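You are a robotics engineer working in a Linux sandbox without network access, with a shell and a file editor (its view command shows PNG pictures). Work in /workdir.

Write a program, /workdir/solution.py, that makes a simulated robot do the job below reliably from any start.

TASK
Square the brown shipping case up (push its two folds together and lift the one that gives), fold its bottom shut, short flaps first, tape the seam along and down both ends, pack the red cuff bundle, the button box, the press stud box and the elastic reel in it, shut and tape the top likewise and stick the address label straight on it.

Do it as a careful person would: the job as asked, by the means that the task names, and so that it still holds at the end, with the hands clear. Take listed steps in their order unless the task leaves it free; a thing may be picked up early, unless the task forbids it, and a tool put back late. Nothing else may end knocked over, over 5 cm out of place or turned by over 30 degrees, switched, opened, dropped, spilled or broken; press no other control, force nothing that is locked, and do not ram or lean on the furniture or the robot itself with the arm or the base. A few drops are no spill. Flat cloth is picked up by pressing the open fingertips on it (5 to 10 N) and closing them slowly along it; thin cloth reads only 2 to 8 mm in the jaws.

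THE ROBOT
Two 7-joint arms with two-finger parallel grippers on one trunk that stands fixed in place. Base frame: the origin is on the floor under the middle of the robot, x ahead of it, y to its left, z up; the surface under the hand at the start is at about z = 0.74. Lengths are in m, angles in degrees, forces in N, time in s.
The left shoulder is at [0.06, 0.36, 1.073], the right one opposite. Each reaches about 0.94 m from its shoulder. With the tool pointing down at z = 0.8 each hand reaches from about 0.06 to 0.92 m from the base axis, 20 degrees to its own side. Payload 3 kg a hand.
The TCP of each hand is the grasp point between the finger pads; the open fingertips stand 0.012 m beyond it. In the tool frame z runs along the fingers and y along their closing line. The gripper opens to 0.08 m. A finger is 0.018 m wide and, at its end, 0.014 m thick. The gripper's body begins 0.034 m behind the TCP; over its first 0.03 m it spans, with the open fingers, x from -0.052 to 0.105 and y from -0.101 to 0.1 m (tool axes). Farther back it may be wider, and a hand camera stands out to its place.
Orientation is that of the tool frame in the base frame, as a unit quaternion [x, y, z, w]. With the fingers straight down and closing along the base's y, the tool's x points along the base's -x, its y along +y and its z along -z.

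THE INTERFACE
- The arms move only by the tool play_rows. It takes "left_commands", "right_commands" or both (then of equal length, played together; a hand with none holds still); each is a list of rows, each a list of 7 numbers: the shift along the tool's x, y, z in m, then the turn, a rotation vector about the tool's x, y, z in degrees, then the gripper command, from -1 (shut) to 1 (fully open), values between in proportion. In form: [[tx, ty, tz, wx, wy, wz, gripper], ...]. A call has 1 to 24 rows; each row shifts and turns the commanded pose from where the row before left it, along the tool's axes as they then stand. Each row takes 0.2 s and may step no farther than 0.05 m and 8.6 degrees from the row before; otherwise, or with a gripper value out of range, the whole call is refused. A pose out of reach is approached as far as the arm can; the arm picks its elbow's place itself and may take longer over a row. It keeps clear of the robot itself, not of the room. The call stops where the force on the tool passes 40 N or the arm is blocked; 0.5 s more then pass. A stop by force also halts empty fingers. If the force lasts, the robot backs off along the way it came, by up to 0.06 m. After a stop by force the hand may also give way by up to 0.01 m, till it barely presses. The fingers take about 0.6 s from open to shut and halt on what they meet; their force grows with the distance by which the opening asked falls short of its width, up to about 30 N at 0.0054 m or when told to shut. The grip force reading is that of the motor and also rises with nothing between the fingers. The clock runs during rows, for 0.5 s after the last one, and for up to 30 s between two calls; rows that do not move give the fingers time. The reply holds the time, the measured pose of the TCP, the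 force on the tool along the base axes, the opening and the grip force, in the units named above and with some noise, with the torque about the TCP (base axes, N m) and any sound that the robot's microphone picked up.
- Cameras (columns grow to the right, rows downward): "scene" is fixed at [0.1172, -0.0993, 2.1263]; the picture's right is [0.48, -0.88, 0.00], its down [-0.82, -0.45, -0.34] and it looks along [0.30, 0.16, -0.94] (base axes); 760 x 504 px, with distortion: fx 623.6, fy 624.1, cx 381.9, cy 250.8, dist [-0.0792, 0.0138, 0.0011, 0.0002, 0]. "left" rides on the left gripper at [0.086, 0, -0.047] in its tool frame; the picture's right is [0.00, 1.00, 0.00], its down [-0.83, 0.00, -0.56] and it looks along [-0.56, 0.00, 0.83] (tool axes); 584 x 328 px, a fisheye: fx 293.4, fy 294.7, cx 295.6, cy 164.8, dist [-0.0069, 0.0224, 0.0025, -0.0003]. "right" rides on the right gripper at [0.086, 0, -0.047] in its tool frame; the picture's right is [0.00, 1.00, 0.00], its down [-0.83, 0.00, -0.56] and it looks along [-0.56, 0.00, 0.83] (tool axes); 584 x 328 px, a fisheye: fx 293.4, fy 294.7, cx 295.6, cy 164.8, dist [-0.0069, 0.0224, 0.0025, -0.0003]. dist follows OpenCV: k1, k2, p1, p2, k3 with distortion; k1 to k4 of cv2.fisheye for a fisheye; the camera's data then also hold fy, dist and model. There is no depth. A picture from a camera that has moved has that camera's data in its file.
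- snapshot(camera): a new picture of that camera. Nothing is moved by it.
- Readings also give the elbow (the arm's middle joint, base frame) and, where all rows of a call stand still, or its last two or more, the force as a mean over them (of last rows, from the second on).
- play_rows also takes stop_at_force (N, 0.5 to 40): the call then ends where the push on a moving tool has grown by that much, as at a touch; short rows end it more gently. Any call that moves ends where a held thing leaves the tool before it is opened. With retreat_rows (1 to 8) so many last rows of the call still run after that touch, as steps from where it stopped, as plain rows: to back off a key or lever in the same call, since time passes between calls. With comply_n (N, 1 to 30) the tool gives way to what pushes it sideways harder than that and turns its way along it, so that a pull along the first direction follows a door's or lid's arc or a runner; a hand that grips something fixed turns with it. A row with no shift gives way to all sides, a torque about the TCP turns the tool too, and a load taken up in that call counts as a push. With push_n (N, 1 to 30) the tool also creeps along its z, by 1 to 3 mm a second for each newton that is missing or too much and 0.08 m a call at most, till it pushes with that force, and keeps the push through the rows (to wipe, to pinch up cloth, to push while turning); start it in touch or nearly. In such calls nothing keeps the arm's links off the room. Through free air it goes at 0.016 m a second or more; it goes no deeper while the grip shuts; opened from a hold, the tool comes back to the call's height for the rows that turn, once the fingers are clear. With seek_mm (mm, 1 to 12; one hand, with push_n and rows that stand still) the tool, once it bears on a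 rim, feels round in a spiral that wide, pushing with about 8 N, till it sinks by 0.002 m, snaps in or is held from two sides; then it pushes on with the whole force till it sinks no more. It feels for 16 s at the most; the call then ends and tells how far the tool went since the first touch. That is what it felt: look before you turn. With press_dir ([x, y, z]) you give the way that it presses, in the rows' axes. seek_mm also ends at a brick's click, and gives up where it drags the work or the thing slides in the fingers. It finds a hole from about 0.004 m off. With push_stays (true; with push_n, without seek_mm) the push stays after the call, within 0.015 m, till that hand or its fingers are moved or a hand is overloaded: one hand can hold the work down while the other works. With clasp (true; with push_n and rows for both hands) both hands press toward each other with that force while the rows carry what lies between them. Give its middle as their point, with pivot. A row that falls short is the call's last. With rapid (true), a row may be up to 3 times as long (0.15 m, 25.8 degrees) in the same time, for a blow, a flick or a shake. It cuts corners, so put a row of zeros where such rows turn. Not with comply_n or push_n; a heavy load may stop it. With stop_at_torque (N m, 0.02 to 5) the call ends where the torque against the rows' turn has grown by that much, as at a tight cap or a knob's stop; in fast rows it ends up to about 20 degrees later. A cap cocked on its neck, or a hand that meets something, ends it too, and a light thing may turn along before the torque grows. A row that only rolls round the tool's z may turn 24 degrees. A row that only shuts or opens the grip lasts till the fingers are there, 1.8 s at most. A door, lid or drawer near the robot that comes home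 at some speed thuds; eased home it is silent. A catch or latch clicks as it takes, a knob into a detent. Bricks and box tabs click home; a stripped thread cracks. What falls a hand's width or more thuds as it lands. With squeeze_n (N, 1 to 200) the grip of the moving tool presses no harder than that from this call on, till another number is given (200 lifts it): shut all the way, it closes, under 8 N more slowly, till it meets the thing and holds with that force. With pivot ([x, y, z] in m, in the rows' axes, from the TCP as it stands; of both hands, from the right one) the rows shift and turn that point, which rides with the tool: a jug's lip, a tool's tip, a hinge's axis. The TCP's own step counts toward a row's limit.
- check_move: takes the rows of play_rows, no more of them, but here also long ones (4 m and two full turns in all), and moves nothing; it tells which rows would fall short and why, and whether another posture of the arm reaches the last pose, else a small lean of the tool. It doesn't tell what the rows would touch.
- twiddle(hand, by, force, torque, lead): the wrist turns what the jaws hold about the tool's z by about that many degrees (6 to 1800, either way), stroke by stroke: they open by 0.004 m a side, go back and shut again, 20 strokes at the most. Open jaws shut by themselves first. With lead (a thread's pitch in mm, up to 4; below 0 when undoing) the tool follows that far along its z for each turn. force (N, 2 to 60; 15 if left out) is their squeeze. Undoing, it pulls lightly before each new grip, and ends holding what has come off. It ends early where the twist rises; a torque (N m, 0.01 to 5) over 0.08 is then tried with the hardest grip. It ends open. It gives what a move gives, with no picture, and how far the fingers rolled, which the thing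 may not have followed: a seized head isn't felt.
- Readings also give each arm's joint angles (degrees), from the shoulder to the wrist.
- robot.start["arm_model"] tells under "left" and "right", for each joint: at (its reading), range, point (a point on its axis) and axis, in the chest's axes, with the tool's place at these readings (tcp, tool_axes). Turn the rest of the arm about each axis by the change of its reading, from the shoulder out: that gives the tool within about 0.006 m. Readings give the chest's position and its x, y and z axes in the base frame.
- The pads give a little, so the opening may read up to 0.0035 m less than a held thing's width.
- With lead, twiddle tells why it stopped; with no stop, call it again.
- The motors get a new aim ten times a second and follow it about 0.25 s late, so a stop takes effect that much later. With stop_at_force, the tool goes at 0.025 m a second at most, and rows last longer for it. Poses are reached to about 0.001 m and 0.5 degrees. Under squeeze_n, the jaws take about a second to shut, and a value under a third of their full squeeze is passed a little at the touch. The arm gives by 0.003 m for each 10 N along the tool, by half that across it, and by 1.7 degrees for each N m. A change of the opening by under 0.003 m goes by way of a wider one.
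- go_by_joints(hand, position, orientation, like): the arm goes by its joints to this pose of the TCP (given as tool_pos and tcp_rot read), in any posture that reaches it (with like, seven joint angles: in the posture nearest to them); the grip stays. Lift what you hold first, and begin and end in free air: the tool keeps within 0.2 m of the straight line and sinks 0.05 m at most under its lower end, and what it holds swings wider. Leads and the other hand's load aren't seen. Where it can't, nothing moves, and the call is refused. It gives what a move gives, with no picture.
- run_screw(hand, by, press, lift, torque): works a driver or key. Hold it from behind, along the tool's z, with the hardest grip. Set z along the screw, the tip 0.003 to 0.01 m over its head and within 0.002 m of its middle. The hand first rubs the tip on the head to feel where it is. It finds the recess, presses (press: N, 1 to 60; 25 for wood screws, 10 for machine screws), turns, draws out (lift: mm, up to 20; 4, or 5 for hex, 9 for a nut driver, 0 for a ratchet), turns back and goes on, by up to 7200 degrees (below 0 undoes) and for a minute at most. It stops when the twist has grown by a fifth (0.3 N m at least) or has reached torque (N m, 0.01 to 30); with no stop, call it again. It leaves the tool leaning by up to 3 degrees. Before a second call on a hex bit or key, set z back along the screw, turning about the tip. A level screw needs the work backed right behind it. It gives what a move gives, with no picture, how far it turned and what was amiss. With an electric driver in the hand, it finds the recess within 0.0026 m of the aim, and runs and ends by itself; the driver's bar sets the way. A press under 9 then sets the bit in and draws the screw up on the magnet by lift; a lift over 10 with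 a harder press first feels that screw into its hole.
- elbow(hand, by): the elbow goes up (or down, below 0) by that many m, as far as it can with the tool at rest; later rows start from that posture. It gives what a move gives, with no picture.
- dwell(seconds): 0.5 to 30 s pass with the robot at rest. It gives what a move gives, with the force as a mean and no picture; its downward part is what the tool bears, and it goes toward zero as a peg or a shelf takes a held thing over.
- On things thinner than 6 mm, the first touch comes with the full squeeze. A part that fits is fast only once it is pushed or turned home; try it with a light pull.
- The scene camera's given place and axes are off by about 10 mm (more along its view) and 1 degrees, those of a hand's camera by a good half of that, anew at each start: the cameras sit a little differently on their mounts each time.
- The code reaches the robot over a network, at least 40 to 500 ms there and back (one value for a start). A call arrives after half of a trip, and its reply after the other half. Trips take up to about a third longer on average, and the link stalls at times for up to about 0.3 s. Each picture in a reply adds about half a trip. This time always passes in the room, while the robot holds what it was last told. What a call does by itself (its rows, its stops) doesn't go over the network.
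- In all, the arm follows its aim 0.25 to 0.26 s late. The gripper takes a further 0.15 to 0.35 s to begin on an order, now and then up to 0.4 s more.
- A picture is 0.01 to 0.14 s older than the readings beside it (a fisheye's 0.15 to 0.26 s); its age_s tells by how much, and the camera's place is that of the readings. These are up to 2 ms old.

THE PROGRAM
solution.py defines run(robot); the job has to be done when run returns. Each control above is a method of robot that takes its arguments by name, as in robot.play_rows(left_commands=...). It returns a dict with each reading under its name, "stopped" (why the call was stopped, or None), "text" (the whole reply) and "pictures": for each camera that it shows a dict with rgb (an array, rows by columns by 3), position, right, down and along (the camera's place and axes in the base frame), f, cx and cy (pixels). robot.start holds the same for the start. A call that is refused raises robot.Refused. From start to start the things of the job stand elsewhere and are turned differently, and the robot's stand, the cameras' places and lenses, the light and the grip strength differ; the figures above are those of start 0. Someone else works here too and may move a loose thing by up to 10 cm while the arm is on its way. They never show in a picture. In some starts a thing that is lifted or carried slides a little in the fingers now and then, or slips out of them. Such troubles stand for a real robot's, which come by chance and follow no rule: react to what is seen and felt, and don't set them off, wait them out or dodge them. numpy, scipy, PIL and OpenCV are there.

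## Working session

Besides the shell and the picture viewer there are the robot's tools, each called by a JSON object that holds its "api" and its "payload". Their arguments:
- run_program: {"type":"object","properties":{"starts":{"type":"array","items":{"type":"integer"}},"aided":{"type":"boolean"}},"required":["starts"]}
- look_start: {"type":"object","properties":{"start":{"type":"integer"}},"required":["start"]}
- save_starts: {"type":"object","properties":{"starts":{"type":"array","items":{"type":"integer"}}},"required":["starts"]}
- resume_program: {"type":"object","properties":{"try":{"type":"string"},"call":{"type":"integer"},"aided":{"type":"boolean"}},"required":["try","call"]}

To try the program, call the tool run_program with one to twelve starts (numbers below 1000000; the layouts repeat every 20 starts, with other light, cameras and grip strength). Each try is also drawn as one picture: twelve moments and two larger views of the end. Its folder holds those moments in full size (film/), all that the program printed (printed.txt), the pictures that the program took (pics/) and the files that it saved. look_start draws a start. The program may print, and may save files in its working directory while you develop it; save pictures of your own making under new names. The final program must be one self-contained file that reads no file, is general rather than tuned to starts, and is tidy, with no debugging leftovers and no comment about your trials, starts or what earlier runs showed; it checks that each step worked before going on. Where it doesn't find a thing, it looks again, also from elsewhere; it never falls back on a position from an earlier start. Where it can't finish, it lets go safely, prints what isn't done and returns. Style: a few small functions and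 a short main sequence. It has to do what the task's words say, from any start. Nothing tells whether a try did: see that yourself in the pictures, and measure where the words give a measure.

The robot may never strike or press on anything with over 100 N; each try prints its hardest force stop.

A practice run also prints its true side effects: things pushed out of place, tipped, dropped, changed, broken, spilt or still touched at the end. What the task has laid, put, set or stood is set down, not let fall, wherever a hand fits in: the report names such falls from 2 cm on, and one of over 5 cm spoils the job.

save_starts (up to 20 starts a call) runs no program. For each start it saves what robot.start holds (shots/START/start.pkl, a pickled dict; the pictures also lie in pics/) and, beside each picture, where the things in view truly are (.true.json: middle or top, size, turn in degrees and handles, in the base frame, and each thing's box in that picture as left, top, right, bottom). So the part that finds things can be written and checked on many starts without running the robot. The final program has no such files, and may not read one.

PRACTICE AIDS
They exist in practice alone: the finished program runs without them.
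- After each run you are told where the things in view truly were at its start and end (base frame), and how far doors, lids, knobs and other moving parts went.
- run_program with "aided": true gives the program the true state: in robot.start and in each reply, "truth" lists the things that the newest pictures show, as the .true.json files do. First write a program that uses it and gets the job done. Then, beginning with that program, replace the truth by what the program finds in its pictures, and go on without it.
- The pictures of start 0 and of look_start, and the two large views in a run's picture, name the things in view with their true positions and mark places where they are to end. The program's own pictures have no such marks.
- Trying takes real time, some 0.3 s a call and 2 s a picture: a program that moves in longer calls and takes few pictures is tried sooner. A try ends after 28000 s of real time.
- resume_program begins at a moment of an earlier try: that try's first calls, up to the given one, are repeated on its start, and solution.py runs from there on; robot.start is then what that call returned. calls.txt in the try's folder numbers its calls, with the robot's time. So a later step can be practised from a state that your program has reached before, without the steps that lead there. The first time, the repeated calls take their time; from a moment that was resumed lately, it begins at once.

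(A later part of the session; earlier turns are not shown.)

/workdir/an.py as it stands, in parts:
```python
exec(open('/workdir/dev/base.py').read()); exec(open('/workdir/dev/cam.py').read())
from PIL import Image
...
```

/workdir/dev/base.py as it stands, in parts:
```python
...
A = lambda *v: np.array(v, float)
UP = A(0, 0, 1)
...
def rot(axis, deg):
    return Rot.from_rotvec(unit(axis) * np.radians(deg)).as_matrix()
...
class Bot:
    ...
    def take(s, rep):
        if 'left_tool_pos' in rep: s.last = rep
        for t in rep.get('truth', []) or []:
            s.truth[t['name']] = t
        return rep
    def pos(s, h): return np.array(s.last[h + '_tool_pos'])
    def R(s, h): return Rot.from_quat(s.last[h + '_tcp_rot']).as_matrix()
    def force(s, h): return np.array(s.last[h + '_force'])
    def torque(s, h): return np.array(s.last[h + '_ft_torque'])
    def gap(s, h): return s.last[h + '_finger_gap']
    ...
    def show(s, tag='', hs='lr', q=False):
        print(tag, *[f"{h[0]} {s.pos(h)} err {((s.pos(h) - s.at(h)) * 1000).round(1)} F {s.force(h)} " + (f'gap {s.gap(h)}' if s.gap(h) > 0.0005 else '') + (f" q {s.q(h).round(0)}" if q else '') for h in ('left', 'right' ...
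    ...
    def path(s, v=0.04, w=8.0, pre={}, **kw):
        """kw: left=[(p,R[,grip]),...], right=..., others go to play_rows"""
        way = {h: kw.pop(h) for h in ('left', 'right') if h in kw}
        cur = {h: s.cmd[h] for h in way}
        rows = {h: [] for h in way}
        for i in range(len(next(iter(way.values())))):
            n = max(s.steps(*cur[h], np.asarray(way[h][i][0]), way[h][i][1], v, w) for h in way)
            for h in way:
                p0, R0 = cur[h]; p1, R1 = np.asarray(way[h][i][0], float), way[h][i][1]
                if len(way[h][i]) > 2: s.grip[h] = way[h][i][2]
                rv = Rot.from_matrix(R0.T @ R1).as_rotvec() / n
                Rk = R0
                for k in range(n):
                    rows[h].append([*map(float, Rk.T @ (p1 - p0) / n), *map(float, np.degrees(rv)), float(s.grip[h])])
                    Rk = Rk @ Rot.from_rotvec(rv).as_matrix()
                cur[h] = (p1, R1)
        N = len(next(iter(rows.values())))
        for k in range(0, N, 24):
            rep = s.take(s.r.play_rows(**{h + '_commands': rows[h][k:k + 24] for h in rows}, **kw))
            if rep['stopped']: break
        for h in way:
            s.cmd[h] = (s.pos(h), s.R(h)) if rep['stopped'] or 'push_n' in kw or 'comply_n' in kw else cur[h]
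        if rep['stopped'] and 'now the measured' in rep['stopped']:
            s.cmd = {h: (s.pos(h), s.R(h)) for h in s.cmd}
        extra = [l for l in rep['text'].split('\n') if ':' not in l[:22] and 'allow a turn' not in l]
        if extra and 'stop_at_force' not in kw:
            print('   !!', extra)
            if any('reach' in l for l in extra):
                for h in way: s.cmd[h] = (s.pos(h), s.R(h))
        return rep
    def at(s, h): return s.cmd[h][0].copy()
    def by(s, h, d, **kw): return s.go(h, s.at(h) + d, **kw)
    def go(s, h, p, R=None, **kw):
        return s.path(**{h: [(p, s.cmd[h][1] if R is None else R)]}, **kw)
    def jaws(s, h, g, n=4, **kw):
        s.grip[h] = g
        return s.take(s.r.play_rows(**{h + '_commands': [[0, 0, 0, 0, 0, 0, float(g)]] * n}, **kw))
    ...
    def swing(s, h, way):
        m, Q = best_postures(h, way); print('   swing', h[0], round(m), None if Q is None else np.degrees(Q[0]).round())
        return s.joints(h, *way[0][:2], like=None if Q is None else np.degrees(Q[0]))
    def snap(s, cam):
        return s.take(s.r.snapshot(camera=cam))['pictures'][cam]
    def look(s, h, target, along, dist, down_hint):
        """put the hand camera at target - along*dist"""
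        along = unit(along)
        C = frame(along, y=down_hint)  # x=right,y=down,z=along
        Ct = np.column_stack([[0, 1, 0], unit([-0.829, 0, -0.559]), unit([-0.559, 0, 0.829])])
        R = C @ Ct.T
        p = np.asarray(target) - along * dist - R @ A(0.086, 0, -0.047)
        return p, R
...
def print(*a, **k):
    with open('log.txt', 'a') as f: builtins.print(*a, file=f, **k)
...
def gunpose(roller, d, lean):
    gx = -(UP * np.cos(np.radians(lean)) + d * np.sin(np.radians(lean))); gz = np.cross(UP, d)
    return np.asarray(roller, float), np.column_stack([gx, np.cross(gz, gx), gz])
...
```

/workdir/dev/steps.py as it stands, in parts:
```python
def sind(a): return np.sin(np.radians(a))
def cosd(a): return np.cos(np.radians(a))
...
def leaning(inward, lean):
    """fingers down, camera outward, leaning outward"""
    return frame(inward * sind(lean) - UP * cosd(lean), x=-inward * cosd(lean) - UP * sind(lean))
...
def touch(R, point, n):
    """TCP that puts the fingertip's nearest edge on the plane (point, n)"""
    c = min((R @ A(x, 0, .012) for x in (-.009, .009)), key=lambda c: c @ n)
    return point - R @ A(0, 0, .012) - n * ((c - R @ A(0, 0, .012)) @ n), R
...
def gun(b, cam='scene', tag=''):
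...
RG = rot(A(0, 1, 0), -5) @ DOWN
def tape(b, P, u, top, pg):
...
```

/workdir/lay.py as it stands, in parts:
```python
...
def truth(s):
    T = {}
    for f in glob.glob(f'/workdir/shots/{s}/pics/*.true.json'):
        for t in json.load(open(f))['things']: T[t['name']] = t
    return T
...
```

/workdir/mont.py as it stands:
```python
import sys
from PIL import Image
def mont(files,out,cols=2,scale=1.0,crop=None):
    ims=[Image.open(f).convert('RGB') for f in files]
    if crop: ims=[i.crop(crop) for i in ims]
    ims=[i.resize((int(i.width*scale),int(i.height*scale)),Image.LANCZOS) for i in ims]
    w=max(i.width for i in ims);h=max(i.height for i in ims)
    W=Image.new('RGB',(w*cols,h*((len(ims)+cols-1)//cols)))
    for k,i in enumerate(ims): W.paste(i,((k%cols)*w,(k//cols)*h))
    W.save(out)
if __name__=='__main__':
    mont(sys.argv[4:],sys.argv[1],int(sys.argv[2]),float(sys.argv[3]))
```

View /workdir/v/a.png

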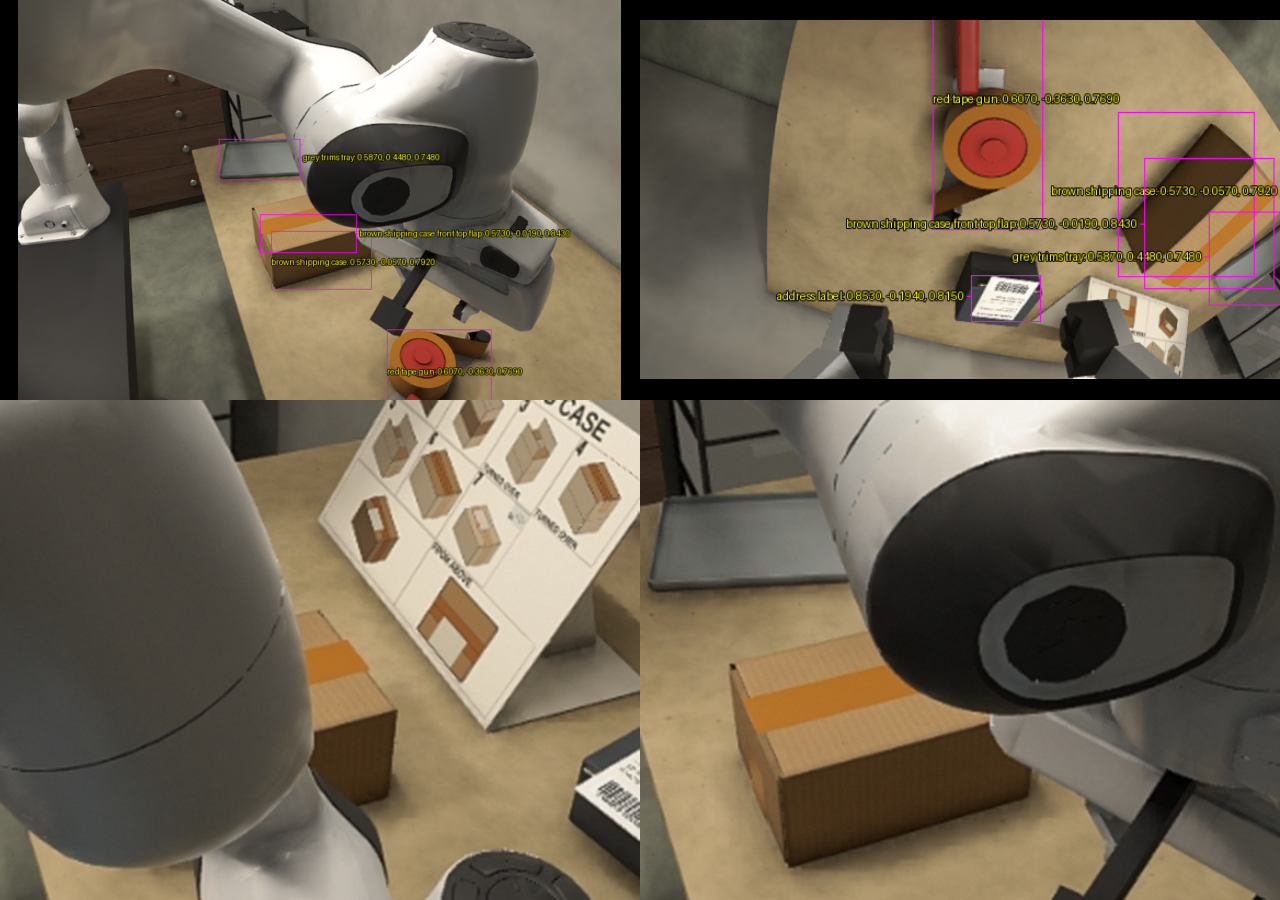

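```bash
cd /workdir
cat > dev/e19.py <<'EOF'
def run(robot):
    b = Bot(robot); b.grip = dict(right=1, left=1); still = [[0] * 6 + [1]] * 2
    def view(c, az, tilt):
        k = rot(UP, az) @ A(1, 0, 0); R = leaning(-k, tilt - 34)
        return A(*c) - R @ A(.086, 0, -.047), R
    def shoot():
        b.take(robot.play_rows(left_commands=still, right_commands=still)); b.snap('left'); b.snap('right')
    for x, y, z, az, tilt in ((.38, .22, 1.27, 180, 20), (.55, .40, 1.25, 90, 25), (.74, .22, 1.25, 10, 15)):
        b.path(left=[view((x, y, z), az, tilt)], right=[view((x, -y, z), -az, tilt)], v=.05, w=8.5); b.show(q=True); shoot()
    b.snap('scene')
    pickle.dump(b.truth, open('truth.pkl', 'wb'))
EOF
cat dev/base.py dev/ik.py dev/steps.py dev/e19.py > solution.py; python3 mont.py v/a.png 5 0.45 $(for i in $(seq 0 19); do echo shots/$i/pics/000_left.png; done)
```

```text
(no output)
```

{"api": "run_program", "payload": {"starts": [20,21,22,23,24,25,26,27], "aided": true}}

```text
start 20: the program ran to its end; ended at 15 s after 13 calls; force stops 0; side effects: none; picture: runs/038_start20/film.png
truly, at the start (base frame, m): brown shipping case middle [0.533, 0.014, 0.742], turned -86.0 degrees; red cuff bundle middle [0.605, 0.292, 0.762], turned -173.0 degrees; brown shipping case inside top [0.488, 0.01, 0.818], turned -86.0 degrees; button box middle [0.593, 0.42, 0.762], turned -89.0 degrees; press stud box middle [0.509, 0.412, 0.764], turned -81.0 degrees; elastic reel middle [0.52, 0.277, 0.766], turned -175.0 degrees; address label middle [0.751, -0.3, 0.815], turned -90.0 degrees; grey trims tray middle [0.558, 0.346, 0.748], turned -175.0 degrees; brown shipping case back wall middle [0.543, -0.136, 0.751], turned to 178.0 degrees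 (shut 90.0, open 0.0); brown shipping case back bottom flap middle [0.454, -0.142, 0.751], turned to 0.0 degrees (shut 90.0, open 0.0); brown shipping case back top flap middle [0.632, -0.13, 0.751], turned to 0.0 degrees (shut 90.0, open 0.0); brown shipping case front bottom flap middle [0.444, 0.007, 0.742], turned to 0.0 degrees (shut 90.0, open 0.0); brown shipping case left wall middle [0.53, 0.049, 0.748], turned to 2.0 degrees (shut 90.0, open 0.0); brown shipping case left bottom flap middle [0.445, 0.043, 0.748], turned to 0.0 degrees (shut 90.0, open 0.0); brown shipping case front top flap middle [0.621, 0.02, 0.742], turned to 0.0 degrees (shut 90.0, open 0.0); brown shipping case left top flap middle [0.615, 0.055, 0.748], turned to 0.0 degrees (shut 90.0, open 0.0)
truly, at the end (base frame, m): red cuff bundle middle [0.605, 0.292, 0.762], turned -173.0 degrees; brown shipping case inside top [0.488, 0.01, 0.818], turned -86.0 degrees; button box middle [0.593, 0.42, 0.762], turned -89.0 degrees; press stud box middle [0.509, 0.412, 0.764], turned -81.0 degrees; elastic reel middle [0.52, 0.277, 0.766], turned -175.0 degrees; address label middle [0.751, -0.3, 0.815], turned -90.0 degrees; shipping case leaflet middle [0.857, 0.07, 0.873], turned -90.0 degrees; label feeder middle [0.777, -0.3, 0.777], turned -90.0 degrees; brown shipping case back top flap middle [0.632, -0.13, 0.751], turned to 0.0 degrees (shut 90.0, open 0.0)
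truly, parts that move: brown shipping case back wall turns from 90 (shut) to 0 (open) degrees: 178 at the start, 178 to 178 on the way, 178 at the end; brown shipping case back bottom flap turns from 90 (shut) to 0 (open) degrees: 0 at the start, 0 to 0 on the way, 0 at the end; brown shipping case back top flap turns from 90 (shut) to 0 (open) degrees: 0 at the start, 0 to 0 on the way, 0 at the end; brown shipping case front bottom flap turns from 90 (shut) to 0 (open) degrees: 0 at the start, 0 to 0 on the way, 0 at the end; brown shipping case left wall turns from 90 (shut) to 0 (open) degrees: 2 at the start, 2 to 2 on the way, 2 at the end; brown shipping case left bottom flap turns from 90 (shut) to 0 (open) degrees: 0 at the start, 0 to 0 on the way, 0 at the end; brown shipping case front top flap turns from 90 (shut) to 0 (open) degrees: 0 at the start, 0 to 0 on the way, 0 at the end; brown shipping case left top flap turns from 90 (shut) to 0 (open) degrees: 0 at the start, 0 to 0 on the way, 0 at the end

start 21: the program ran to its end; ended at 16 s after 13 calls; force stops 0; side effects: none; picture: runs/038_start21/film.png
truly, at the start (base frame, m): brown shipping case middle [0.525, 0.005, 0.742], turned -76.0 degrees; red cuff bundle middle [0.641, 0.262, 0.762], turned -172.0 degrees; brown shipping case inside top [0.482, -0.006, 0.818], turned -76.0 degrees; button box middle [0.628, 0.389, 0.762], turned -88.0 degrees; press stud box middle [0.544, 0.381, 0.764], turned -80.0 degrees; elastic reel middle [0.556, 0.247, 0.766], turned -174.0 degrees; address label middle [0.794, -0.236, 0.815], turned -77.0 degrees; brown shipping case back top flap middle [0.647, -0.119, 0.751], turned to 0.0 degrees (shut 90.0, open 0.0);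 grey trims tray middle [0.593, 0.315, 0.748], turned -174.0 degrees; brown shipping case back wall middle [0.561, -0.141, 0.751], turned to 178.0 degrees (shut 90.0, open 0.0); label feeder middle [0.819, -0.23, 0.777], turned -77.0 degrees; brown shipping case front top flap middle [0.611, 0.026, 0.742], turned to 0.0 degrees (shut 90.0, open 0.0); brown shipping case left top flap middle [0.599, 0.059, 0.748], turned to 0.0 degrees (shut 90.0, open 0.0); shipping case leaflet middle [0.88, 0.097, 0.873], turned -93.0 degrees; brown shipping case back bottom flap middle [0.474, -0.162, 0.751], turned to 0.0 degrees (shut 90.0, open 0.0); brown shipping case left wall middle [0.517, 0.039, 0.748], turned to 2.0 degrees (shut 90.0, open 0.0)
truly, at the end (base frame, m): red cuff bundle middle [0.641, 0.262, 0.762], turned -172.0 degrees; brown shipping case inside top [0.482, -0.006, 0.818], turned -76.0 degrees; button box middle [0.628, 0.389, 0.762], turned -88.0 degrees; press stud box middle [0.544, 0.381, 0.764], turned -80.0 degrees; elastic reel middle [0.556, 0.247, 0.766], turned -174.0 degrees; address label middle [0.794, -0.236, 0.815], turned -77.0 degrees; shipping case leaflet middle [0.88, 0.097, 0.873], turned -93.0 degrees; label feeder middle [0.819, -0.23, 0.777], turned -77.0 degrees; brown shipping case back top flap middle [0.647, -0.119, 0.751], turned to 0.0 degrees (shut 90.0, open 0.0); brown shipping case back wall middle [0.561, -0.141, 0.751], turned to 178.0 degrees (shut 90.0, open 0.0)
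truly, parts that move: brown shipping case back top flap turns from 90 (shut) to 0 (open) degrees: 0 at the start, 0 to 0 on the way, 0 at the end; brown shipping case back wall turns from 90 (shut) to 0 (open) degrees: 178 at the start, 178 to 178 on the way, 178 at the end; brown shipping case front top flap turns from 90 (shut) to 0 (open) degrees: 0 at the start, 0 to 0 on the way, 0 at the end; brown shipping case left top flap turns from 90 (shut) to 0 (open) degrees: 0 at the start, 0 to 0 on the way, 0 at the end; brown shipping case back bottom flap turns from 90 (shut) to 0 (open) degrees: 0 at the start, 0 to 0 on the way, 0 at the end; brown shipping case left wall turns from 90 (shut) to 0 (open) degrees: 2 at the start, 2 to 2 on the way, 2 at the end

start 22: the program ran to its end; ended at 17 s after 13 calls; force stops 0; side effects: none; picture: runs/038_start22/film.png
truly, at the start (base frame, m): brown shipping case middle [0.454, 0.087, 0.742], turned -54.0 degrees; red cuff bundle middle [0.48, 0.381, 0.762], turned 73.0 degrees; brown shipping case inside top [0.418, 0.061, 0.818], turned -54.0 degrees; button box middle [0.602, 0.34, 0.762], turned 157.0 degrees; press stud box middle [0.629, 0.421, 0.764], turned 165.0 degrees; elastic reel middle [0.501, 0.465, 0.766], turned 71.0 degrees; address label middle [0.713, -0.165, 0.815], turned -55.0 degrees; brown shipping case back wall middle [0.542, -0.034, 0.751], turned to 178.0 degrees (shut 90.0, open 0.0); brown shipping case back bottom flap middle [0.47, -0.086, 0.751], turned to 0.0 degrees (shut 90.0, open 0.0); brown shipping case back top flap middle [0.614, 0.018, 0.751], turned to 0.0 degrees (shut 90.0, open 0.0); brown shipping case left wall middle [0.433,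 0.116, 0.748], turned to 2.0 degrees (shut 90.0, open 0.0); brown shipping case front bottom flap middle [0.382, 0.035, 0.742], turned to 0.0 degrees (shut 90.0, open 0.0); brown shipping case front top flap middle [0.526, 0.139, 0.742], turned to 0.0 degrees (shut 90.0, open 0.0); grey trims tray middle [0.549, 0.402, 0.748], turned 71.0 degrees; brown shipping case left bottom flap middle [0.365, 0.066, 0.748], turned to 0.0 degrees (shut 90.0, open 0.0); brown shipping case left top flap middle [0.502, 0.165, 0.748], turned to 0.0 degrees (shut 90.0, open 0.0)
truly, at the end (base frame, m): red cuff bundle middle [0.48, 0.381, 0.762], turned 73.0 degrees; brown shipping case inside top [0.418, 0.061, 0.818], turned -54.0 degrees; button box middle [0.602, 0.34, 0.762], turned 157.0 degrees; press stud box middle [0.629, 0.421, 0.764], turned 165.0 degrees; elastic reel middle [0.501, 0.465, 0.766], turned 71.0 degrees; address label middle [0.713, -0.165, 0.815], turned -55.0 degrees; shipping case leaflet middle [0.854, 0.179, 0.873], turned -81.0 degrees; label feeder middle [0.734, -0.15, 0.777], turned -55.0 degrees
truly, parts that move: brown shipping case back wall turns from 90 (shut) to 0 (open) degrees: 178 at the start, 178 to 178 on the way, 178 at the end; brown shipping case back bottom flap turns from 90 (shut) to 0 (open) degrees: 0 at the start, 0 to 0 on the way, 0 at the end; brown shipping case back top flap turns from 90 (shut) to 0 (open) degrees: 0 at the start, 0 to 0 on the way, 0 at the end; brown shipping case left wall turns from 90 (shut) to 0 (open) degrees: 2 at the start, 2 to 2 on the way, 2 at the end; brown shipping case front bottom flap turns from 90 (shut) to 0 (open) degrees: 0 at the start, 0 to 0 on the way, 0 at the end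; brown shipping case front top flap turns from 90 (shut) to 0 (open) degrees: 0 at the start, 0 to 0 on the way, 0 at the end; brown shipping case left bottom flap turns from 90 (shut) to 0 (open) degrees: 0 at the start, 0 to 0 on the way, 0 at the end; brown shipping case left top flap turns from 90 (shut) to 0 (open) degrees: 0 at the start, 0 to 0 on the way, 0 at the end

start 23: the program ran to its end; ended at 18 s after 13 calls; force stops 0; side effects: none; picture: runs/038_start23/film.png
truly, at the start (base frame, m): brown shipping case middle [0.508, -0.087, 0.742], turned -72.0 degrees; red cuff bundle middle [0.684, 0.283, 0.762], turned -161.0 degrees; brown shipping case inside top [0.465, -0.1, 0.818], turned -72.0 degrees; button box middle [0.647, 0.406, 0.762], turned -77.0 degrees; press stud box middle [0.566, 0.382, 0.764], turned -69.0 degrees; elastic reel middle [0.603, 0.252, 0.766], turned -163.0 degrees; address label middle [0.853, -0.254, 0.815], turned -96.0 degrees; brown shipping case back top flap middle [0.638, -0.202, 0.751], turned to 0.0 degrees (shut 90.0, open 0.0); brown shipping case back wall middle [0.554, -0.229, 0.751], turned to 178.0 degrees (shut 90.0, open 0.0); grey trims tray middle [0.627, 0.327, 0.748], turned -163.0 degrees; red tape gun middle [0.591, -0.441, 0.769], turned 9.0 degrees; brown shipping case back bottom flap middle [0.469, -0.256, 0.751], turned to 0.0 degrees (shut 90.0, open 0.0); brown shipping case front top flap middle [0.592, -0.059, 0.742], turned to 0.0 degrees (shut 90.0, open 0.0); label feeder middle [0.879, -0.256, 0.777], turned -96.0 degrees; brown shipping case left top flap middle [0.578, -0.027, 0.748], turned to 0.0 degrees (shut 90.0, open 0.0); brown shipping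 case left wall middle [0.497, -0.053, 0.748], turned to 2.0 degrees (shut 90.0, open 0.0)
truly, at the end (base frame, m): red cuff bundle middle [0.684, 0.283, 0.762], turned -161.0 degrees; brown shipping case inside top [0.465, -0.1, 0.818], turned -72.0 degrees; button box middle [0.647, 0.406, 0.762], turned -77.0 degrees; press stud box middle [0.566, 0.382, 0.764], turned -69.0 degrees; elastic reel middle [0.603, 0.252, 0.766], turned -163.0 degrees; address label middle [0.853, -0.254, 0.815], turned -96.0 degrees; brown shipping case back top flap middle [0.638, -0.202, 0.751], turned to 0.0 degrees (shut 90.0, open 0.0); shipping case leaflet middle [0.906, 0.083, 0.873], turned -90.0 degrees; brown shipping case back wall middle [0.554, -0.229, 0.751], turned to 178.0 degrees (shut 90.0, open 0.0)
truly, parts that move: brown shipping case back top flap turns from 90 (shut) to 0 (open) degrees: 0 at the start, 0 to 0 on the way, 0 at the end; brown shipping case back wall turns from 90 (shut) to 0 (open) degrees: 178 at the start, 178 to 178 on the way, 178 at the end; brown shipping case back bottom flap turns from 90 (shut) to 0 (open) degrees: 0 at the start, 0 to 0 on the way, 0 at the end; brown shipping case front top flap turns from 90 (shut) to 0 (open) degrees: 0 at the start, 0 to 0 on the way, 0 at the end; brown shipping case left top flap turns from 90 (shut) to 0 (open) degrees: 0 at the start, 0 to 0 on the way, 0 at the end; brown shipping case left wall turns from 90 (shut) to 0 (open) degrees: 2 at the start, 2 to 2 on the way, 2 at the end

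start 24: the program ran to its end; ended at 11 s after 13 calls; force stops 0; side effects: none; picture: runs/038_start24/film.png
truly, at the start (base frame, m): brown shipping case middle [0.559, -0.027, 0.742], turned -106.0 degrees; red cuff bundle middle [0.593, 0.218, 0.762], turned 156.0 degrees; brown shipping case inside top [0.516, -0.014, 0.818], turned -106.0 degrees; button box middle [0.65, 0.333, 0.762], turned -120.0 degrees; press stud box middle [0.574, 0.37, 0.764], turned -112.0 degrees; elastic reel middle [0.513, 0.25, 0.766], turned 154.0 degrees; address label middle [0.716, -0.269, 0.815], turned -69.0 degrees; grey trims tray middle [0.581, 0.289, 0.748], turned 154.0 degrees; brown shipping case back top flap middle [0.602, -0.196, 0.751], turned to 0.0 degrees (shut 90.0, open 0.0); brown shipping case back wall middle [0.517, -0.171, 0.751], turned to 178.0 degrees (shut 90.0, open 0.0); brown shipping case front top flap middle [0.644, -0.052, 0.742], turned to 0.0 degrees (shut 90.0, open 0.0); brown shipping case left top flap middle [0.65, -0.017, 0.748], turned to 0.0 degrees (shut 90.0, open 0.0); brown shipping case left wall middle [0.568, 0.007, 0.748], turned to 2.0 degrees (shut 90.0, open 0.0); brown shipping case back bottom flap middle [0.431, -0.146, 0.751], turned to 0.0 degrees (shut 90.0, open 0.0); label feeder middle [0.74, -0.26, 0.777], turned -69.0 degrees; brown shipping case front bottom flap middle [0.473, -0.002, 0.742], turned to 0.0 degrees (shut 90.0, open 0.0)
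truly, at the end (base frame, m): red cuff bundle middle [0.593, 0.218, 0.762], turned 156.0 degrees; brown shipping case inside top [0.516, -0.014, 0.818], turned -106.0 degrees; button box middle [0.65, 0.333, 0.762], turned -120.0 degrees; press stud box middle [0.574, 0.37, 0.764], turned -112.0 degrees; elastic reel middle [0.513, 0.25, 0.766], turned 154.0 degrees; address label middle [0.716, -0.269, 0.815], turned -69.0 degrees; label feeder middle [0.74, -0.26, 0.777], turned -69.0 degrees; shipping case leaflet middle [0.871, 0.061, 0.873], turned -84.0 degrees; brown shipping case back top flap middle [0.602, -0.196, 0.751], turned to 0.0 degrees (shut 90.0, open 0.0); grey trims tray middle [0.581, 0.289, 0.748], turned 154.0 degrees
truly, parts that move: brown shipping case back top flap turns from 90 (shut) to 0 (open) degrees: 0 at the start, 0 to 0 on the way, 0 at the end; brown shipping case back wall turns from 90 (shut) to 0 (open) degrees: 178 at the start, 178 to 178 on the way, 178 at the end; brown shipping case front top flap turns from 90 (shut) to 0 (open) degrees: 0 at the start, 0 to 0 on the way, 0 at the end; brown shipping case left top flap turns from 90 (shut) to 0 (open) degrees: 0 at the start, 0 to 0 on the way, 0 at the end; brown shipping case left wall turns from 90 (shut) to 0 (open) degrees: 2 at the start, 2 to 2 on the way, 2 at the end; brown shipping case back bottom flap turns from 90 (shut) to 0 (open) degrees: 0 at the start, 0 to 0 on the way, 0 at the end; brown shipping case front bottom flap turns from 90 (shut) to 0 (open) degrees: 0 at the start, 0 to 0 on the way, 0 at the end

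start 25: the program ran to its end; ended at 14 s after 13 calls; force stops 0; side effects: none; picture: runs/038_start25/film.png
truly, at the start (base frame, m): brown shipping case middle [0.459, -0.061, 0.742], turned -95.0 degrees; red cuff bundle middle [0.417, 0.316, 0.762], turned -4.0 degrees; brown shipping case inside top [0.414, -0.057, 0.818], turned -95.0 degrees; button box middle [0.403, 0.189, 0.762], turned 80.0 degrees; press stud box middle [0.488, 0.18, 0.764], turned 88.0 degrees; elastic reel middle [0.503, 0.314, 0.766], turned -6.0 degrees; address label middle [0.744, -0.197, 0.815], turned -90.0 degrees; grey trims tray middle [0.452, 0.254, 0.748], turned -6.0 degrees; brown shipping case back top flap middle [0.535, -0.218, 0.751], turned to 0.0 degrees (shut 90.0, open 0.0); label feeder middle [0.77, -0.197, 0.777], turned -90.0 degrees; brown shipping case front top flap middle [0.547, -0.068, 0.742], turned to 0.0 degrees (shut 90.0, open 0.0); brown shipping case left top flap middle [0.546, -0.033, 0.748], turned to 0.0 degrees (shut 90.0, open 0.0); brown shipping case back wall middle [0.447, -0.21, 0.751], turned to 178.0 degrees (shut 90.0, open 0.0); brown shipping case left wall middle [0.461, -0.026, 0.748], turned to 2.0 degrees (shut 90.0, open 0.0); red tape gun middle [0.535, -0.403, 0.769], turned -6.0 degrees; shipping case leaflet middle [0.774, 0.165, 0.873], turned -82.0 degrees
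truly, at the end (base frame, m): red cuff bundle middle [0.417, 0.316, 0.762], turned -4.0 degrees; brown shipping case inside top [0.414, -0.057, 0.818], turned -95.0 degrees; button box middle [0.403, 0.189, 0.762], turned 80.0 degrees; press stud box middle [0.488, 0.18, 0.764], turned 88.0 degrees; elastic reel middle [0.503, 0.314, 0.766], turned -6.0 degrees; address label middle [0.744, -0.197, 0.815], turned -90.0 degrees; shipping case leaflet middle [0.774, 0.165, 0.873], turned -82.0 degrees; label feeder middle [0.77, -0.197, 0.777], turned -90.0 degrees; brown shipping case back top flap middle [0.535, -0.218, 0.751], turned to 0.0 degrees (shut 90.0, open 0.0)
truly, parts that move: brown shipping case back top flap turns from 90 (shut) to 0 (open) degrees: 0 at the start, 0 to 0 on the way, 0 at the end; brown shipping case front top flap turns from 90 (shut) to 0 (open) degrees: 0 at the start, 0 to 0 on the way, 0 at the end; brown shipping case left top flap turns from 90 (shut) to 0 (open) degrees: 0 at the start, 0 to 0 on the way, 0 at the end; brown shipping case back wall turns from 90 (shut) to 0 (open) degrees: 178 at the start, 178 to 178 on the way, 178 at the end; brown shipping case left wall turns from 90 (shut) to 0 (open) degrees: 2 at the start, 2 to 2 on the way, 2 at the end

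start 26: the program ran to its end; ended at 16 s after 13 calls; force stops 0; side effects: none; picture: runs/038_start26/film.png
truly, at the start (base frame, m): brown shipping case middle [0.48, 0.116, 0.742], turned -92.0 degrees; red cuff bundle middle [0.576, 0.482, 0.762], turned -53.0 degrees; brown shipping case inside top [0.435, 0.117, 0.818], turned -92.0 degrees; button box middle [0.472, 0.408, 0.762], turned 31.0 degrees; press stud box middle [0.521, 0.339, 0.764], turned 39.0 degrees; elastic reel middle [0.632, 0.416, 0.766], turned -55.0 degrees; address label middle [0.807, -0.216, 0.815], turned -89.0 degrees; grey trims tray middle [0.553, 0.414, 0.748], turned -55.0 degrees; brown shipping case back top flap middle [0.563, -0.037, 0.751], turned to 0.0 degrees (shut 90.0, open 0.0); brown shipping case front top flap middle [0.569, 0.112, 0.742], turned to 0.0 degrees (shut 90.0, open 0.0); brown shipping case back wall middle [0.474, -0.034, 0.751], turned to 178.0 degrees (shut 90.0, open 0.0); brown shipping case left top flap middle [0.566, 0.148, 0.748], turned to 0.0 degrees (shut 90.0, open 0.0); brown shipping case left wall middle [0.481, 0.151, 0.748], turned to 2.0 degrees (shut 90.0, open 0.0); brown shipping case back bottom flap middle [0.385, -0.031, 0.751], turned to 0.0 degrees (shut 90.0, open 0.0); brown shipping case front bottom flap middle [0.391, 0.119, 0.742], turned to 0.0 degrees (shut 90.0, open 0.0); shipping case leaflet middle [0.881, 0.095, 0.873], turned -95.0 degrees
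truly, at the end (base frame, m): red cuff bundle middle [0.576, 0.482, 0.762], turned -53.0 degrees; brown shipping case inside top [0.435, 0.117, 0.818], turned -92.0 degrees; button box middle [0.472, 0.408, 0.762], turned 31.0 degrees; press stud box middle [0.521, 0.339, 0.764], turned 39.0 degrees; elastic reel middle [0.632, 0.416, 0.766], turned -55.0 degrees; address label middle [0.807, -0.216, 0.815], turned -89.0 degrees; shipping case leaflet middle [0.881, 0.095, 0.873], turned -95.0 degrees; label feeder middle [0.833, -0.215, 0.777], turned -89.0 degrees; brown shipping case left top flap middle [0.566, 0.148, 0.748], turned to 0.0 degrees (shut 90.0, open 0.0)
truly, parts that move: brown shipping case back top flap turns from 90 (shut) to 0 (open) degrees: 0 at the start, 0 to 0 on the way, 0 at the end; brown shipping case front top flap turns from 90 (shut) to 0 (open) degrees: 0 at the start, 0 to 0 on the way, 0 at the end; brown shipping case back wall turns from 90 (shut) to 0 (open) degrees: 178 at the start, 178 to 178 on the way, 178 at the end; brown shipping case left top flap turns from 90 (shut) to 0 (open) degrees: 0 at the start, 0 to 0 on the way, 0 at the end; brown shipping case left wall turns from 90 (shut) to 0 (open) degrees: 2 at the start, 2 to 2 on the way, 2 at the end; brown shipping case back bottom flap turns from 90 (shut) to 0 (open) degrees: 0 at the start, 0 to 0 on the way, 0 at the end; brown shipping case front bottom flap turns from 90 (shut) to 0 (open) degrees: 0 at the start, 0 to 0 on the way, 0 at the end

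start 27: the program ran to its end; ended at 14 s after 13 calls; force stops 0; side effects: none; picture: runs/038_start27/film.png
truly, at the start (base frame, m): brown shipping case middle [0.504, -0.179, 0.742], turned -78.0 degrees; red cuff bundle middle [0.62, 0.134, 0.762], turned -101.0 degrees; brown shipping case inside top [0.461, -0.189, 0.818], turned -78.0 degrees; button box middle [0.495, 0.162, 0.762], turned -17.0 degrees; press stud box middle [0.476, 0.08, 0.764], turned -9.0 degrees; elastic reel middle [0.607, 0.048, 0.766], turned -103.0 degrees; address label middle [0.788, -0.35, 0.815], turned -97.0 degrees; grey trims tray middle [0.554, 0.106, 0.748], turned -103.0 degrees; brown shipping case back bottom flap middle [0.45, -0.345, 0.751], turned to 0.0 degrees (shut 90.0, open 0.0); brown shipping case back wall middle [0.537, -0.326, 0.751], turned to 178.0 degrees (shut 90.0, open 0.0); brown shipping case back top flap middle [0.623, -0.307, 0.751], turned to 0.0 degrees (shut 90.0, open 0.0); brown shipping case front bottom flap middle [0.418, -0.199, 0.742], turned to 0.0 degrees (shut 90.0, open 0.0); red tape gun middle [0.607, -0.558, 0.769], turned 12.0 degrees; brown shipping case left bottom flap middle [0.414, -0.163, 0.748], turned to 0.0 degrees (shut 90.0, open 0.0); brown shipping case left wall middle [0.497, -0.145, 0.748], turned to 2.0 degrees (shut 90.0, open 0.0); brown shipping case front top flap middle [0.591, -0.16, 0.742], turned to 0.0 degrees (shut 90.0, open 0.0)
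truly, at the end (base frame, m): brown shipping case middle [0.504, -0.179, 0.742], turned -78.0 degrees; red cuff bundle middle [0.62, 0.134, 0.762], turned -101.0 degrees; brown shipping case inside top [0.461, -0.189, 0.818], turned -78.0 degrees; button box middle [0.495, 0.162, 0.762], turned -17.0 degrees; press stud box middle [0.476, 0.08, 0.764], turned -9.0 degrees; elastic reel middle [0.607, 0.048, 0.766], turned -103.0 degrees; address label middle [0.788, -0.35, 0.815], turned -97.0 degrees; brown shipping case back top flap middle [0.623, -0.307, 0.751], turned to 0.0 degrees (shut 90.0, open 0.0); brown shipping case front top flap middle [0.591, -0.16, 0.742], turned to 0.0 degrees (shut 90.0, open 0.0); brown shipping case left top flap middle [0.58, -0.127, 0.748], turned to 0.0 degrees (shut 90.0, open 0.0); label feeder middle [0.813, -0.353, 0.777], turned -97.0 degrees
truly, parts that move: brown shipping case back bottom flap turns from 90 (shut) to 0 (open) degrees: 0 at the start, 0 to 0 on the way, 0 at the end; brown shipping case back wall turns from 90 (shut) to 0 (open) degrees: 178 at the start, 178 to 178 on the way, 178 at the end; brown shipping case back top flap turns from 90 (shut) to 0 (open) degrees: 0 at the start, 0 to 0 on the way, 0 at the end; brown shipping case front bottom flap turns from 90 (shut) to 0 (open) degrees: 0 at the start, 0 to 0 on the way, 0 at the end; brown shipping case left bottom flap turns from 90 (shut) to 0 (open) degrees: 0 at the start, 0 to 0 on the way, 0 at the end; brown shipping case left wall turns from 90 (shut) to 0 (open) degrees: 2 at the start, 2 to 2 on the way, 2 at the end; brown shipping case front top flap turns from 90 (shut) to 0 (open) degrees: 0 at the start, 0 to 0 on the way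, 0 at the end; brown shipping case left top flap turns from 90 (shut) to 0 (open) degrees: 0 at the start, 0 to 0 on the way, 0 at the end
```

```bash
cd /workdir; ./lg 1 250; ls -l --time-style=full-iso runs/04*/calls.txt runs/03[89]*/calls.txt | awk '{print $7,$9}'
```

```text
 l [0.4537 0.2193 1.2035] err [ 1.6 -0.7 -0.1] F [0.4 0.1 0.2] gap 0.0801 q [ 14. -17.   3. 115.   5.  95.  16.] r [ 0.4494 -0.2208  1.2037] err [-2.7 -0.8  0.1] F [-0.3  0.3  0.2] gap 0.0799 q [  4. -18.  11. 116.   7.  95.  15.] 
 l [0.549  0.3223 1.1911] err [-1.  -0.1  1. ] F [-1.2 -0.1  0.4] gap 0.0801 q [ 17. -12.  -8. 114. -11.  79. -79.] r [ 0.549  -0.3225  1.1896] err [-1.  -0.1 -0.5] F [ 0.3 -0.5  0.2] gap 0.0799 q [  9. -12.  -1. 115.  -9.  79. -81.] 
 l [0.6745 0.2087 1.1772] err [-0.5  0.2 -0.4] F [-0.4 -0.3  0.5] gap 0.0801 q [  22.    2.   -6.  105.  -10.   55. -150.] r [ 0.6753 -0.2087  1.179 ] err [ 0.3 -0.2  1.4] F [-0.2 -0.4  0.2] gap 0.0799 q [  14.    3.    1.  105.  -10.   56. -150.] 
00:00:00.000000000 runs/038_start20/calls.txt
00:00:00.000000000 runs/038_start21/calls.txt
00:00:00.000000000 runs/038_start22/calls.txt
00:00:00.000000000 runs/038_start23/calls.txt
00:00:00.000000000 runs/038_start24/calls.txt
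00:00:00.000000000 runs/038_start25/calls.txt
00:00:00.000000000 runs/038_start26/calls.txt
00:00:00.000000000 runs/038_start27/calls.txtls: cannot access 'runs/04*/calls.txt': No such file or directory
```

```bash
cd /workdir
python3 - <<'EOF'
s=open('/workdir/dev/base.py').read()
s=s.replace("""        if 'left_tool_pos' in rep: s.last = rep
""","""        if 'left_tool_pos' in rep: s.last = rep
        s.heard = getattr(s, 'heard', []) + [w for l in rep.get('text', '').split('\\n') if l.startswith('heard:') for w in l[7:].split(', ')]
""")
s=s.replace("s.cmd[h] = (s.pos(h), s.R(h)) if rep['stopped'] or 'push_n' in kw or 'comply_n' in kw else cur[h]","s.cmd[h] = (s.pos(h), cur[h][1]) if rep['stopped'] or 'push_n' in kw or 'comply_n' in kw else cur[h]")
open('/workdir/dev/base.py','w').write(s)
EOF
cat > dev/e20.py <<'EOF'
def run(robot):
    b = Bot(robot); b.grip = dict(right=.3, left=1)
    P = A(.574, .02, .74); u = rot(UP, 1) @ A(1, 0, 0); v = np.cross(UP, u); d = -u; top = .1783; e = .1255
    Rw = rot(UP, 27); g = A(.607, -.363, .769) + Rw @ A(0.139 - .2, -0.059 + .042, -.016); R = Rw @ RG
    b.swing('right', [(g + UP * .25, R), (g, R)])
    b.go('right', g + UP * .02); b.go('right', g - UP * .0015, v=.005); b.show('palm', 'r'); b.jaws('right', -1, 5); b.by('right', UP * .05, v=.015)
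    pg = A(-.203, .036, -.016)
    def tool(s, z, lean):
        p, G = gunpose(P + d * s + UP * (top + z) + v * .012, d, lean); return p + G @ pg, G @ RG
    zero = 0
    def roll(W, tag=''):
        b.heard = []; b.path(right=[tool(*w) for w in W] + [tool(*W[-1])] * 2, v=.005, w=2.5); F = b.force('right') - zero
        print(tag, np.round(W[-1], 4), 'F', round(F @ u, 1), round(F[2], 1), 'T', b.torque('right')[1], 'err', ((b.pos('right') - b.at('right')) * 1000).round(1), b.gap('right'), *b.heard)
        if b.last['stopped']: raise SystemExit
    b.path(right=[(g + UP * .3, R), (A(.58, -.3, 1.2), tool(0, 0, -5)[1]), tool(-e - .02, .08, -5), tool(-e - .02, -.06, -5)], w=6); roll([(-e - .005, -.06, -5)]); zero = b.force('right')
    RL = leaning(-v, 40); hp = touch(RL, P + v * .064 + UP * top, UP)[0]
    b.swing('left', [(hp + UP * .1 + v * .05, RL), (hp, RL)]); b.go('left', hp + UP * .01); b.go('left', hp - UP * .003, v=.005); b.show('hold', 'l')
    k = 0; lean = -5
    for k, lean in [(x * .001, -5) for x in (0, 1.5, 3, 4, 5, 6, 7, 9, 11)] + [(.008, -15), (.008, -25), (.008, 3)]:
        roll([(-e + k, -.06, lean)], 'press')
        if b.heard: break
    for z in (-.04, -.02, 0): roll([(-e + k, z, lean)], 'up')
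    k = min(k, .005)
    for a in (30, 60, 90): roll([(-.1135 - (.012 - k) * cosd(a), .009 * sind(a), lean)], 'corner')
    for s, l in ((-.09, 0), (-.06, 5), (0, 10), (.07, 20), (.1135, 35)): roll([(s, .009, l)], 'top')
    for a in (60, 30, 0): roll([(.1135 + .008 * cosd(a), .009 * sind(a), 54 - a / 90 * 19)], 'corner')
    for z in (-.02, -.045, -.068): roll([(e - .005, z, 54)], 'down')
    for a in (48, 45, 42, 39, 36):
        roll([(e - .005, -.068, a)], 'cut')
        if b.heard: break
    roll([(e + .03, -.06, 42)], 'away'); b.heard = []; b.go('right', *tool(e + .04, .15, 30)); print(b.heard); gun(b)
    b.by('left', UP * .12); b.path(right=[(A(.58, -.35, 1.2), tool(0, 0, 0)[1])], w=6); gun(b)
    p, R = b.look('left', P + UP * (top - .03) - u * .11, u - UP * .8, .2, UP)
    b.swing('left', [(p * A(1, 1, 0) + UP * 1.1, R), (p, R)]); b.go('left', p); b.snap('left')
EOF
cat dev/base.py dev/ik.py dev/steps.py dev/e20.py > solution.py
```

```text
(no output)
```

{"api": "resume_program", "payload": {"try": "runs/030_start15", "call": 234}}

```text
start 15: the program ran to its end; ended at 618 s after 57 calls; force stops 1, the hardest at 40 N; side effects: none; picture: runs/039_start15/film.png
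truly, at the start (base frame, m): brown shipping case middle [0.522, 0.045, 0.742], turned -101.0 degrees; red cuff bundle middle [0.52, 0.424, 0.762], turned 75.0 degrees; brown shipping case inside top [0.478, 0.053, 0.818], turned -101.0 degrees; button box middle [0.642, 0.388, 0.762], turned 159.0 degrees; press stud box middle [0.666, 0.469, 0.764], turned 167.0 degrees; elastic reel middle [0.537, 0.509, 0.766], turned 73.0 degrees; address label middle [0.853, -0.194, 0.815], turned -78.0 degrees; brown shipping case back bottom flap middle [0.407, -0.086, 0.751], turned to 0.0 degrees (shut 90.0, open 0.0); brown shipping case right bottom flap middle [0.404, -0.121, 0.744], turned to -0.0 degrees (shut 90.0, open 0.0); brown shipping case back wall middle [0.494, -0.102, 0.751], turned to 178.0 degrees (shut 90.0, open 0.0); brown shipping case right wall middle [0.487, -0.137, 0.744], turned to 2.0 degrees (shut 90.0, open 0.0); brown shipping case front bottom flap middle [0.435, 0.062, 0.742], turned to 0.0 degrees (shut 90.0, open 0.0); brown shipping case left bottom flap middle [0.445, 0.095, 0.748], turned to 0.0 degrees (shut 90.0, open 0.0); brown shipping case left wall middle [0.529, 0.08, 0.748], turned to 2.0 degrees (shut 90.0, open 0.0); brown shipping case back top flap middle [0.581, -0.119, 0.751], turned to 0.0 degrees (shut 90.0, open 0.0); grey trims tray middle [0.587, 0.448, 0.748], turned 73.0 degrees
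truly, at the end (base frame, m): brown shipping case middle [0.575, -0.057, 0.866], turned 1.0 degrees; red cuff bundle middle [0.52, 0.424, 0.762], turned 75.0 degrees; brown shipping case inside top [0.574, 0.02, 0.911], turned 1.0 degrees; button box middle [0.642, 0.388, 0.762], turned 159.0 degrees; press stud box middle [0.666, 0.469, 0.764], turned 167.0 degrees; elastic reel middle [0.537, 0.509, 0.766], turned 73.0 degrees; address label middle [0.853, -0.194, 0.815], turned -78.0 degrees; brown shipping case left bottom flap middle [0.501, 0.018, 0.913], turned to 89.7 degrees (shut 90.0, open 0.0); brown shipping case left wall middle [0.463, 0.018, 0.866], turned to 89.0 degrees (shut 90.0, open 0.0); brown shipping case front bottom flap middle [0.574, -0.019, 0.917], turned to 90.0 degrees (shut 90.0, open 0.0); brown shipping case back bottom flap middle [0.575, 0.058, 0.917], turned to 89.7 degrees (shut 90.0, open 0.0); brown shipping case left top flap middle [0.462, 0.018, 0.782], turned to -0.9 degrees (shut 90.0, open 0.0); brown shipping case back wall middle [0.575, 0.097, 0.866], turned to 91.0 degrees (shut 90.0, open 0.0); brown shipping case right bottom flap middle [0.648, 0.022, 0.913], turned to 89.7 degrees (shut 90.0, open 0.0); brown shipping case front top flap middle [0.575, -0.056, 0.778], turned to 1.5 degrees (shut 90.0, open 0.0); brown shipping case back top flap middle [0.575, 0.097, 0.778], turned to -0.1 degrees (shut 90.0, open 0.0)
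truly, parts that move: brown shipping case back bottom flap turns from 90 (shut) to 0 (open) degrees: 0 at the start, 0 to 90.1 on the way, 89.7 at the end; brown shipping case right bottom flap turns from 90 (shut) to 0 (open) degrees: -0 at the start, -0 to 89.9 on the way, 89.7 at the end; brown shipping case back wall turns from 90 (shut) to 0 (open) degrees: 178 at the start, 90.9 to 178 on the way, 91 at the end; brown shipping case right wall turns from 90 (shut) to 0 (open) degrees: 2 at the start, 2 to 89.1 on the way, 89 at the end; brown shipping case front bottom flap turns from 90 (shut) to 0 (open) degrees: 0 at the start, 0 to 90.2 on the way, 90 at the end; brown shipping case left bottom flap turns from 90 (shut) to 0 (open) degrees: 0 at the start, 0 to 89.9 on the way, 89.7 at the end; brown shipping case left wall turns from 90 (shut) to 0 (open) degrees: 2 at the start, 2 to 89.1 on the way, 89 at the end; brown shipping case back top flap turns from 90 (shut) to 0 (open) degrees: 0 at the start, -0.2 to 0.3 on the way, -0.1 at the end
```

```bash
cd /workdir; ./lg 1 150; tail -1 runs/039*/calls.txt
```

```text
   swing r 34 [ -9.  -5.   3. 136.   4.  45. -36.]
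palm r [ 0.5612 -0.4061  0.7532] err [ 0.8 -0.3  1.7] F [-2.4 -1.9  6.6] gap 0.0514 
   !! ['stopped in row 8 (right hand): the held thing left the tool; the commanded pose is now the measured one']
 [-0.1305 -0.06   -5.    ] F -0.5 0.7 T -0.01 err [ 1.2  0.3 -4.6] 0.0
   swing l 46 [  73.    3.  -59.  127.   54.   54. -109.]
hold l [0.573  0.0918 0.9338] err [0.3 0.1 3.5] F [ 0.7 -0.1  9. ] gap 0.0798 
press [-0.1255 -0.06   -5.    ] F 0.4 -0.5 T 0.0 err [ 1.6  0.4 -3.8] 0.0
press [-0.124 -0.06  -5.   ] F 0.5 -0.3 T 0.04 err [ 1.5  0.1 -3.9] 0.0
press [-0.1225 -0.06   -5.    ] F 0.5 -0.3 T 0.02 err [ 2.3  0.4 -3.7] 0.0
press [-0.1215 -0.06   -5.    ] F 0.6 -0.3 T 0.03 err [ 1.2  0.2 -3.6] 0.0
press [-0.1205 -0.06   -5.    ] F 1.2 -1.2 T 0.0 err [ 1.1  0.2 -3.8] 0.0
press [-0.1195 -0.06   -5.    ] F 1.0 -1.1 T 0.01 err [ 1.7 -0.4 -4.4] 0.0
press [-0.1185 -0.06   -5.    ] F 0.0 0.0 T 0.04 err [ 1.3 -0.5 -3.9] 0.0
press [-0.1165 -0.06   -5.    ] F 0.3 -0.6 T -0.01 err [ 1.6 -1.4 -4.6] 0.0
press [-0.1145 -0.06   -5.    ] F -0.2 -0.7 T -0.02 err [ 1.4 -1.3 -3.8] 0.0
press [ -0.1175  -0.06   -15.    ] F 0.3 -0.4 T 0.03 err [ 1.7 -0.1 -4.5] 0.0
press [ -0.1175  -0.06   -25.    ] F 0.5 -0.6 T 0.01 err [ 1.2 -0.3 -4.8] 0.0
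press [-0.1175 -0.06    3.    ] F 0.6 -0.5 T 0.01 err [ 1.7 -1.  -3.8] 0.0
up [-0.1175 -0.04    3.    ] F 0.1 -1.5 T 0.01 err [ 1.4  0.1 -3.8] 0.0
up [-0.1175 -0.02    3.    ] F 0.5 0.2 T -0.02 err [ 2.   0.8 -3.6] 0.0
up [-0.1175  0.      3.    ] F 0.6 -0.9 T -0.01 err [ 2.4  0.4 -3.6] 0.0
corner [-0.1196  0.0045  3.    ] F -0.4 -0.3 T 0.03 err [ 2.3  0.7 -3.4] 0.0
corner [-0.117   0.0078  3.    ] F 0.1 -0.3 T -0.02 err [ 2.4  0.3 -3.2] 0.0
corner [-0.1135  0.009   3.    ] F 0.6 -1.3 T -0.01 err [ 2.3  0.7 -3.4] 0.0
top [-0.09   0.009  0.   ] F 0.7 -0.4 T 0.01 err [ 2.1  0.1 -2.5] 0.0
top [-0.06   0.009  5.   ] F 1.3 -1.0 T -0.03 err [ 1.6  0.6 -2. ] 0.0
top [ 0.     0.009 10.   ] F 0.6 -0.5 T 0.01 err [ 2.4  0.2 -1.5] 0.0
top [ 0.07   0.009 20.   ] F 1.4 -0.4 T 0.0 err [ 1.9 -0.3 -0.3] 0.0
top [ 0.1135  0.009  35.    ] F 0.5 -1.3 T 0.0 err [2.5 0.1 1.4] 0.0
corner [ 0.1175  0.0078 41.3333] F 0.3 -0.5 T -0.01 err [2.1 0.6 1.7] 0.0
corner [ 0.1204  0.0045 47.6667] F -0.2 -1.1 T 0.02 err [2.1 1.6 1.9] 0.0
corner [ 0.1215  0.     54.    ] F 0.6 -0.5 T -0.01 err [2.1 1.2 1.8] 0.0
down [ 0.1205 -0.02   54.    ] F 1.0 -0.7 T 0.05 err [2.1 0.5 2.2] 0.0
down [ 0.1205 -0.045  54.    ] F 0.4 0.2 T -0.03 err [ 1.4 -0.8  3.4] 0.0
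down [ 0.1205 -0.068  54.    ] F 0.7 -0.3 T -0.02 err [1.1 0.1 3.8] 0.0
cut [ 0.1205 -0.068  48.    ] F 0.3 -0.8 T 0.01 err [1.7 0.5 2.4] 0.0
cut [ 0.1205 -0.068  45.    ] F 0.7 0.2 T 0.0 err [1.7 1.4 1.8] 0.0
cut [ 0.1205 -0.068  42.    ] F 0.1 0.3 T -0.03 err [1.7 0.9 2.3] 0.0
cut [ 0.1205 -0.068  39.    ] F 1.1 -0.6 T -0.04 err [1.3 1.2 1.5] 0.0
cut [ 0.1205 -0.068  36.    ] F 1.4 -0.3 T -0.02 err [1.4 1.4 1.7] 0.0
away [ 0.1555 -0.06   42.    ] F 0.7 0.2 T 0.0 err [1.5 1.  2.7] 0.0
[]
 
 
   swing l 30 [ 38. -18.  10. 137. -13.  50.  56.]
291 618.1 s snapshot
```

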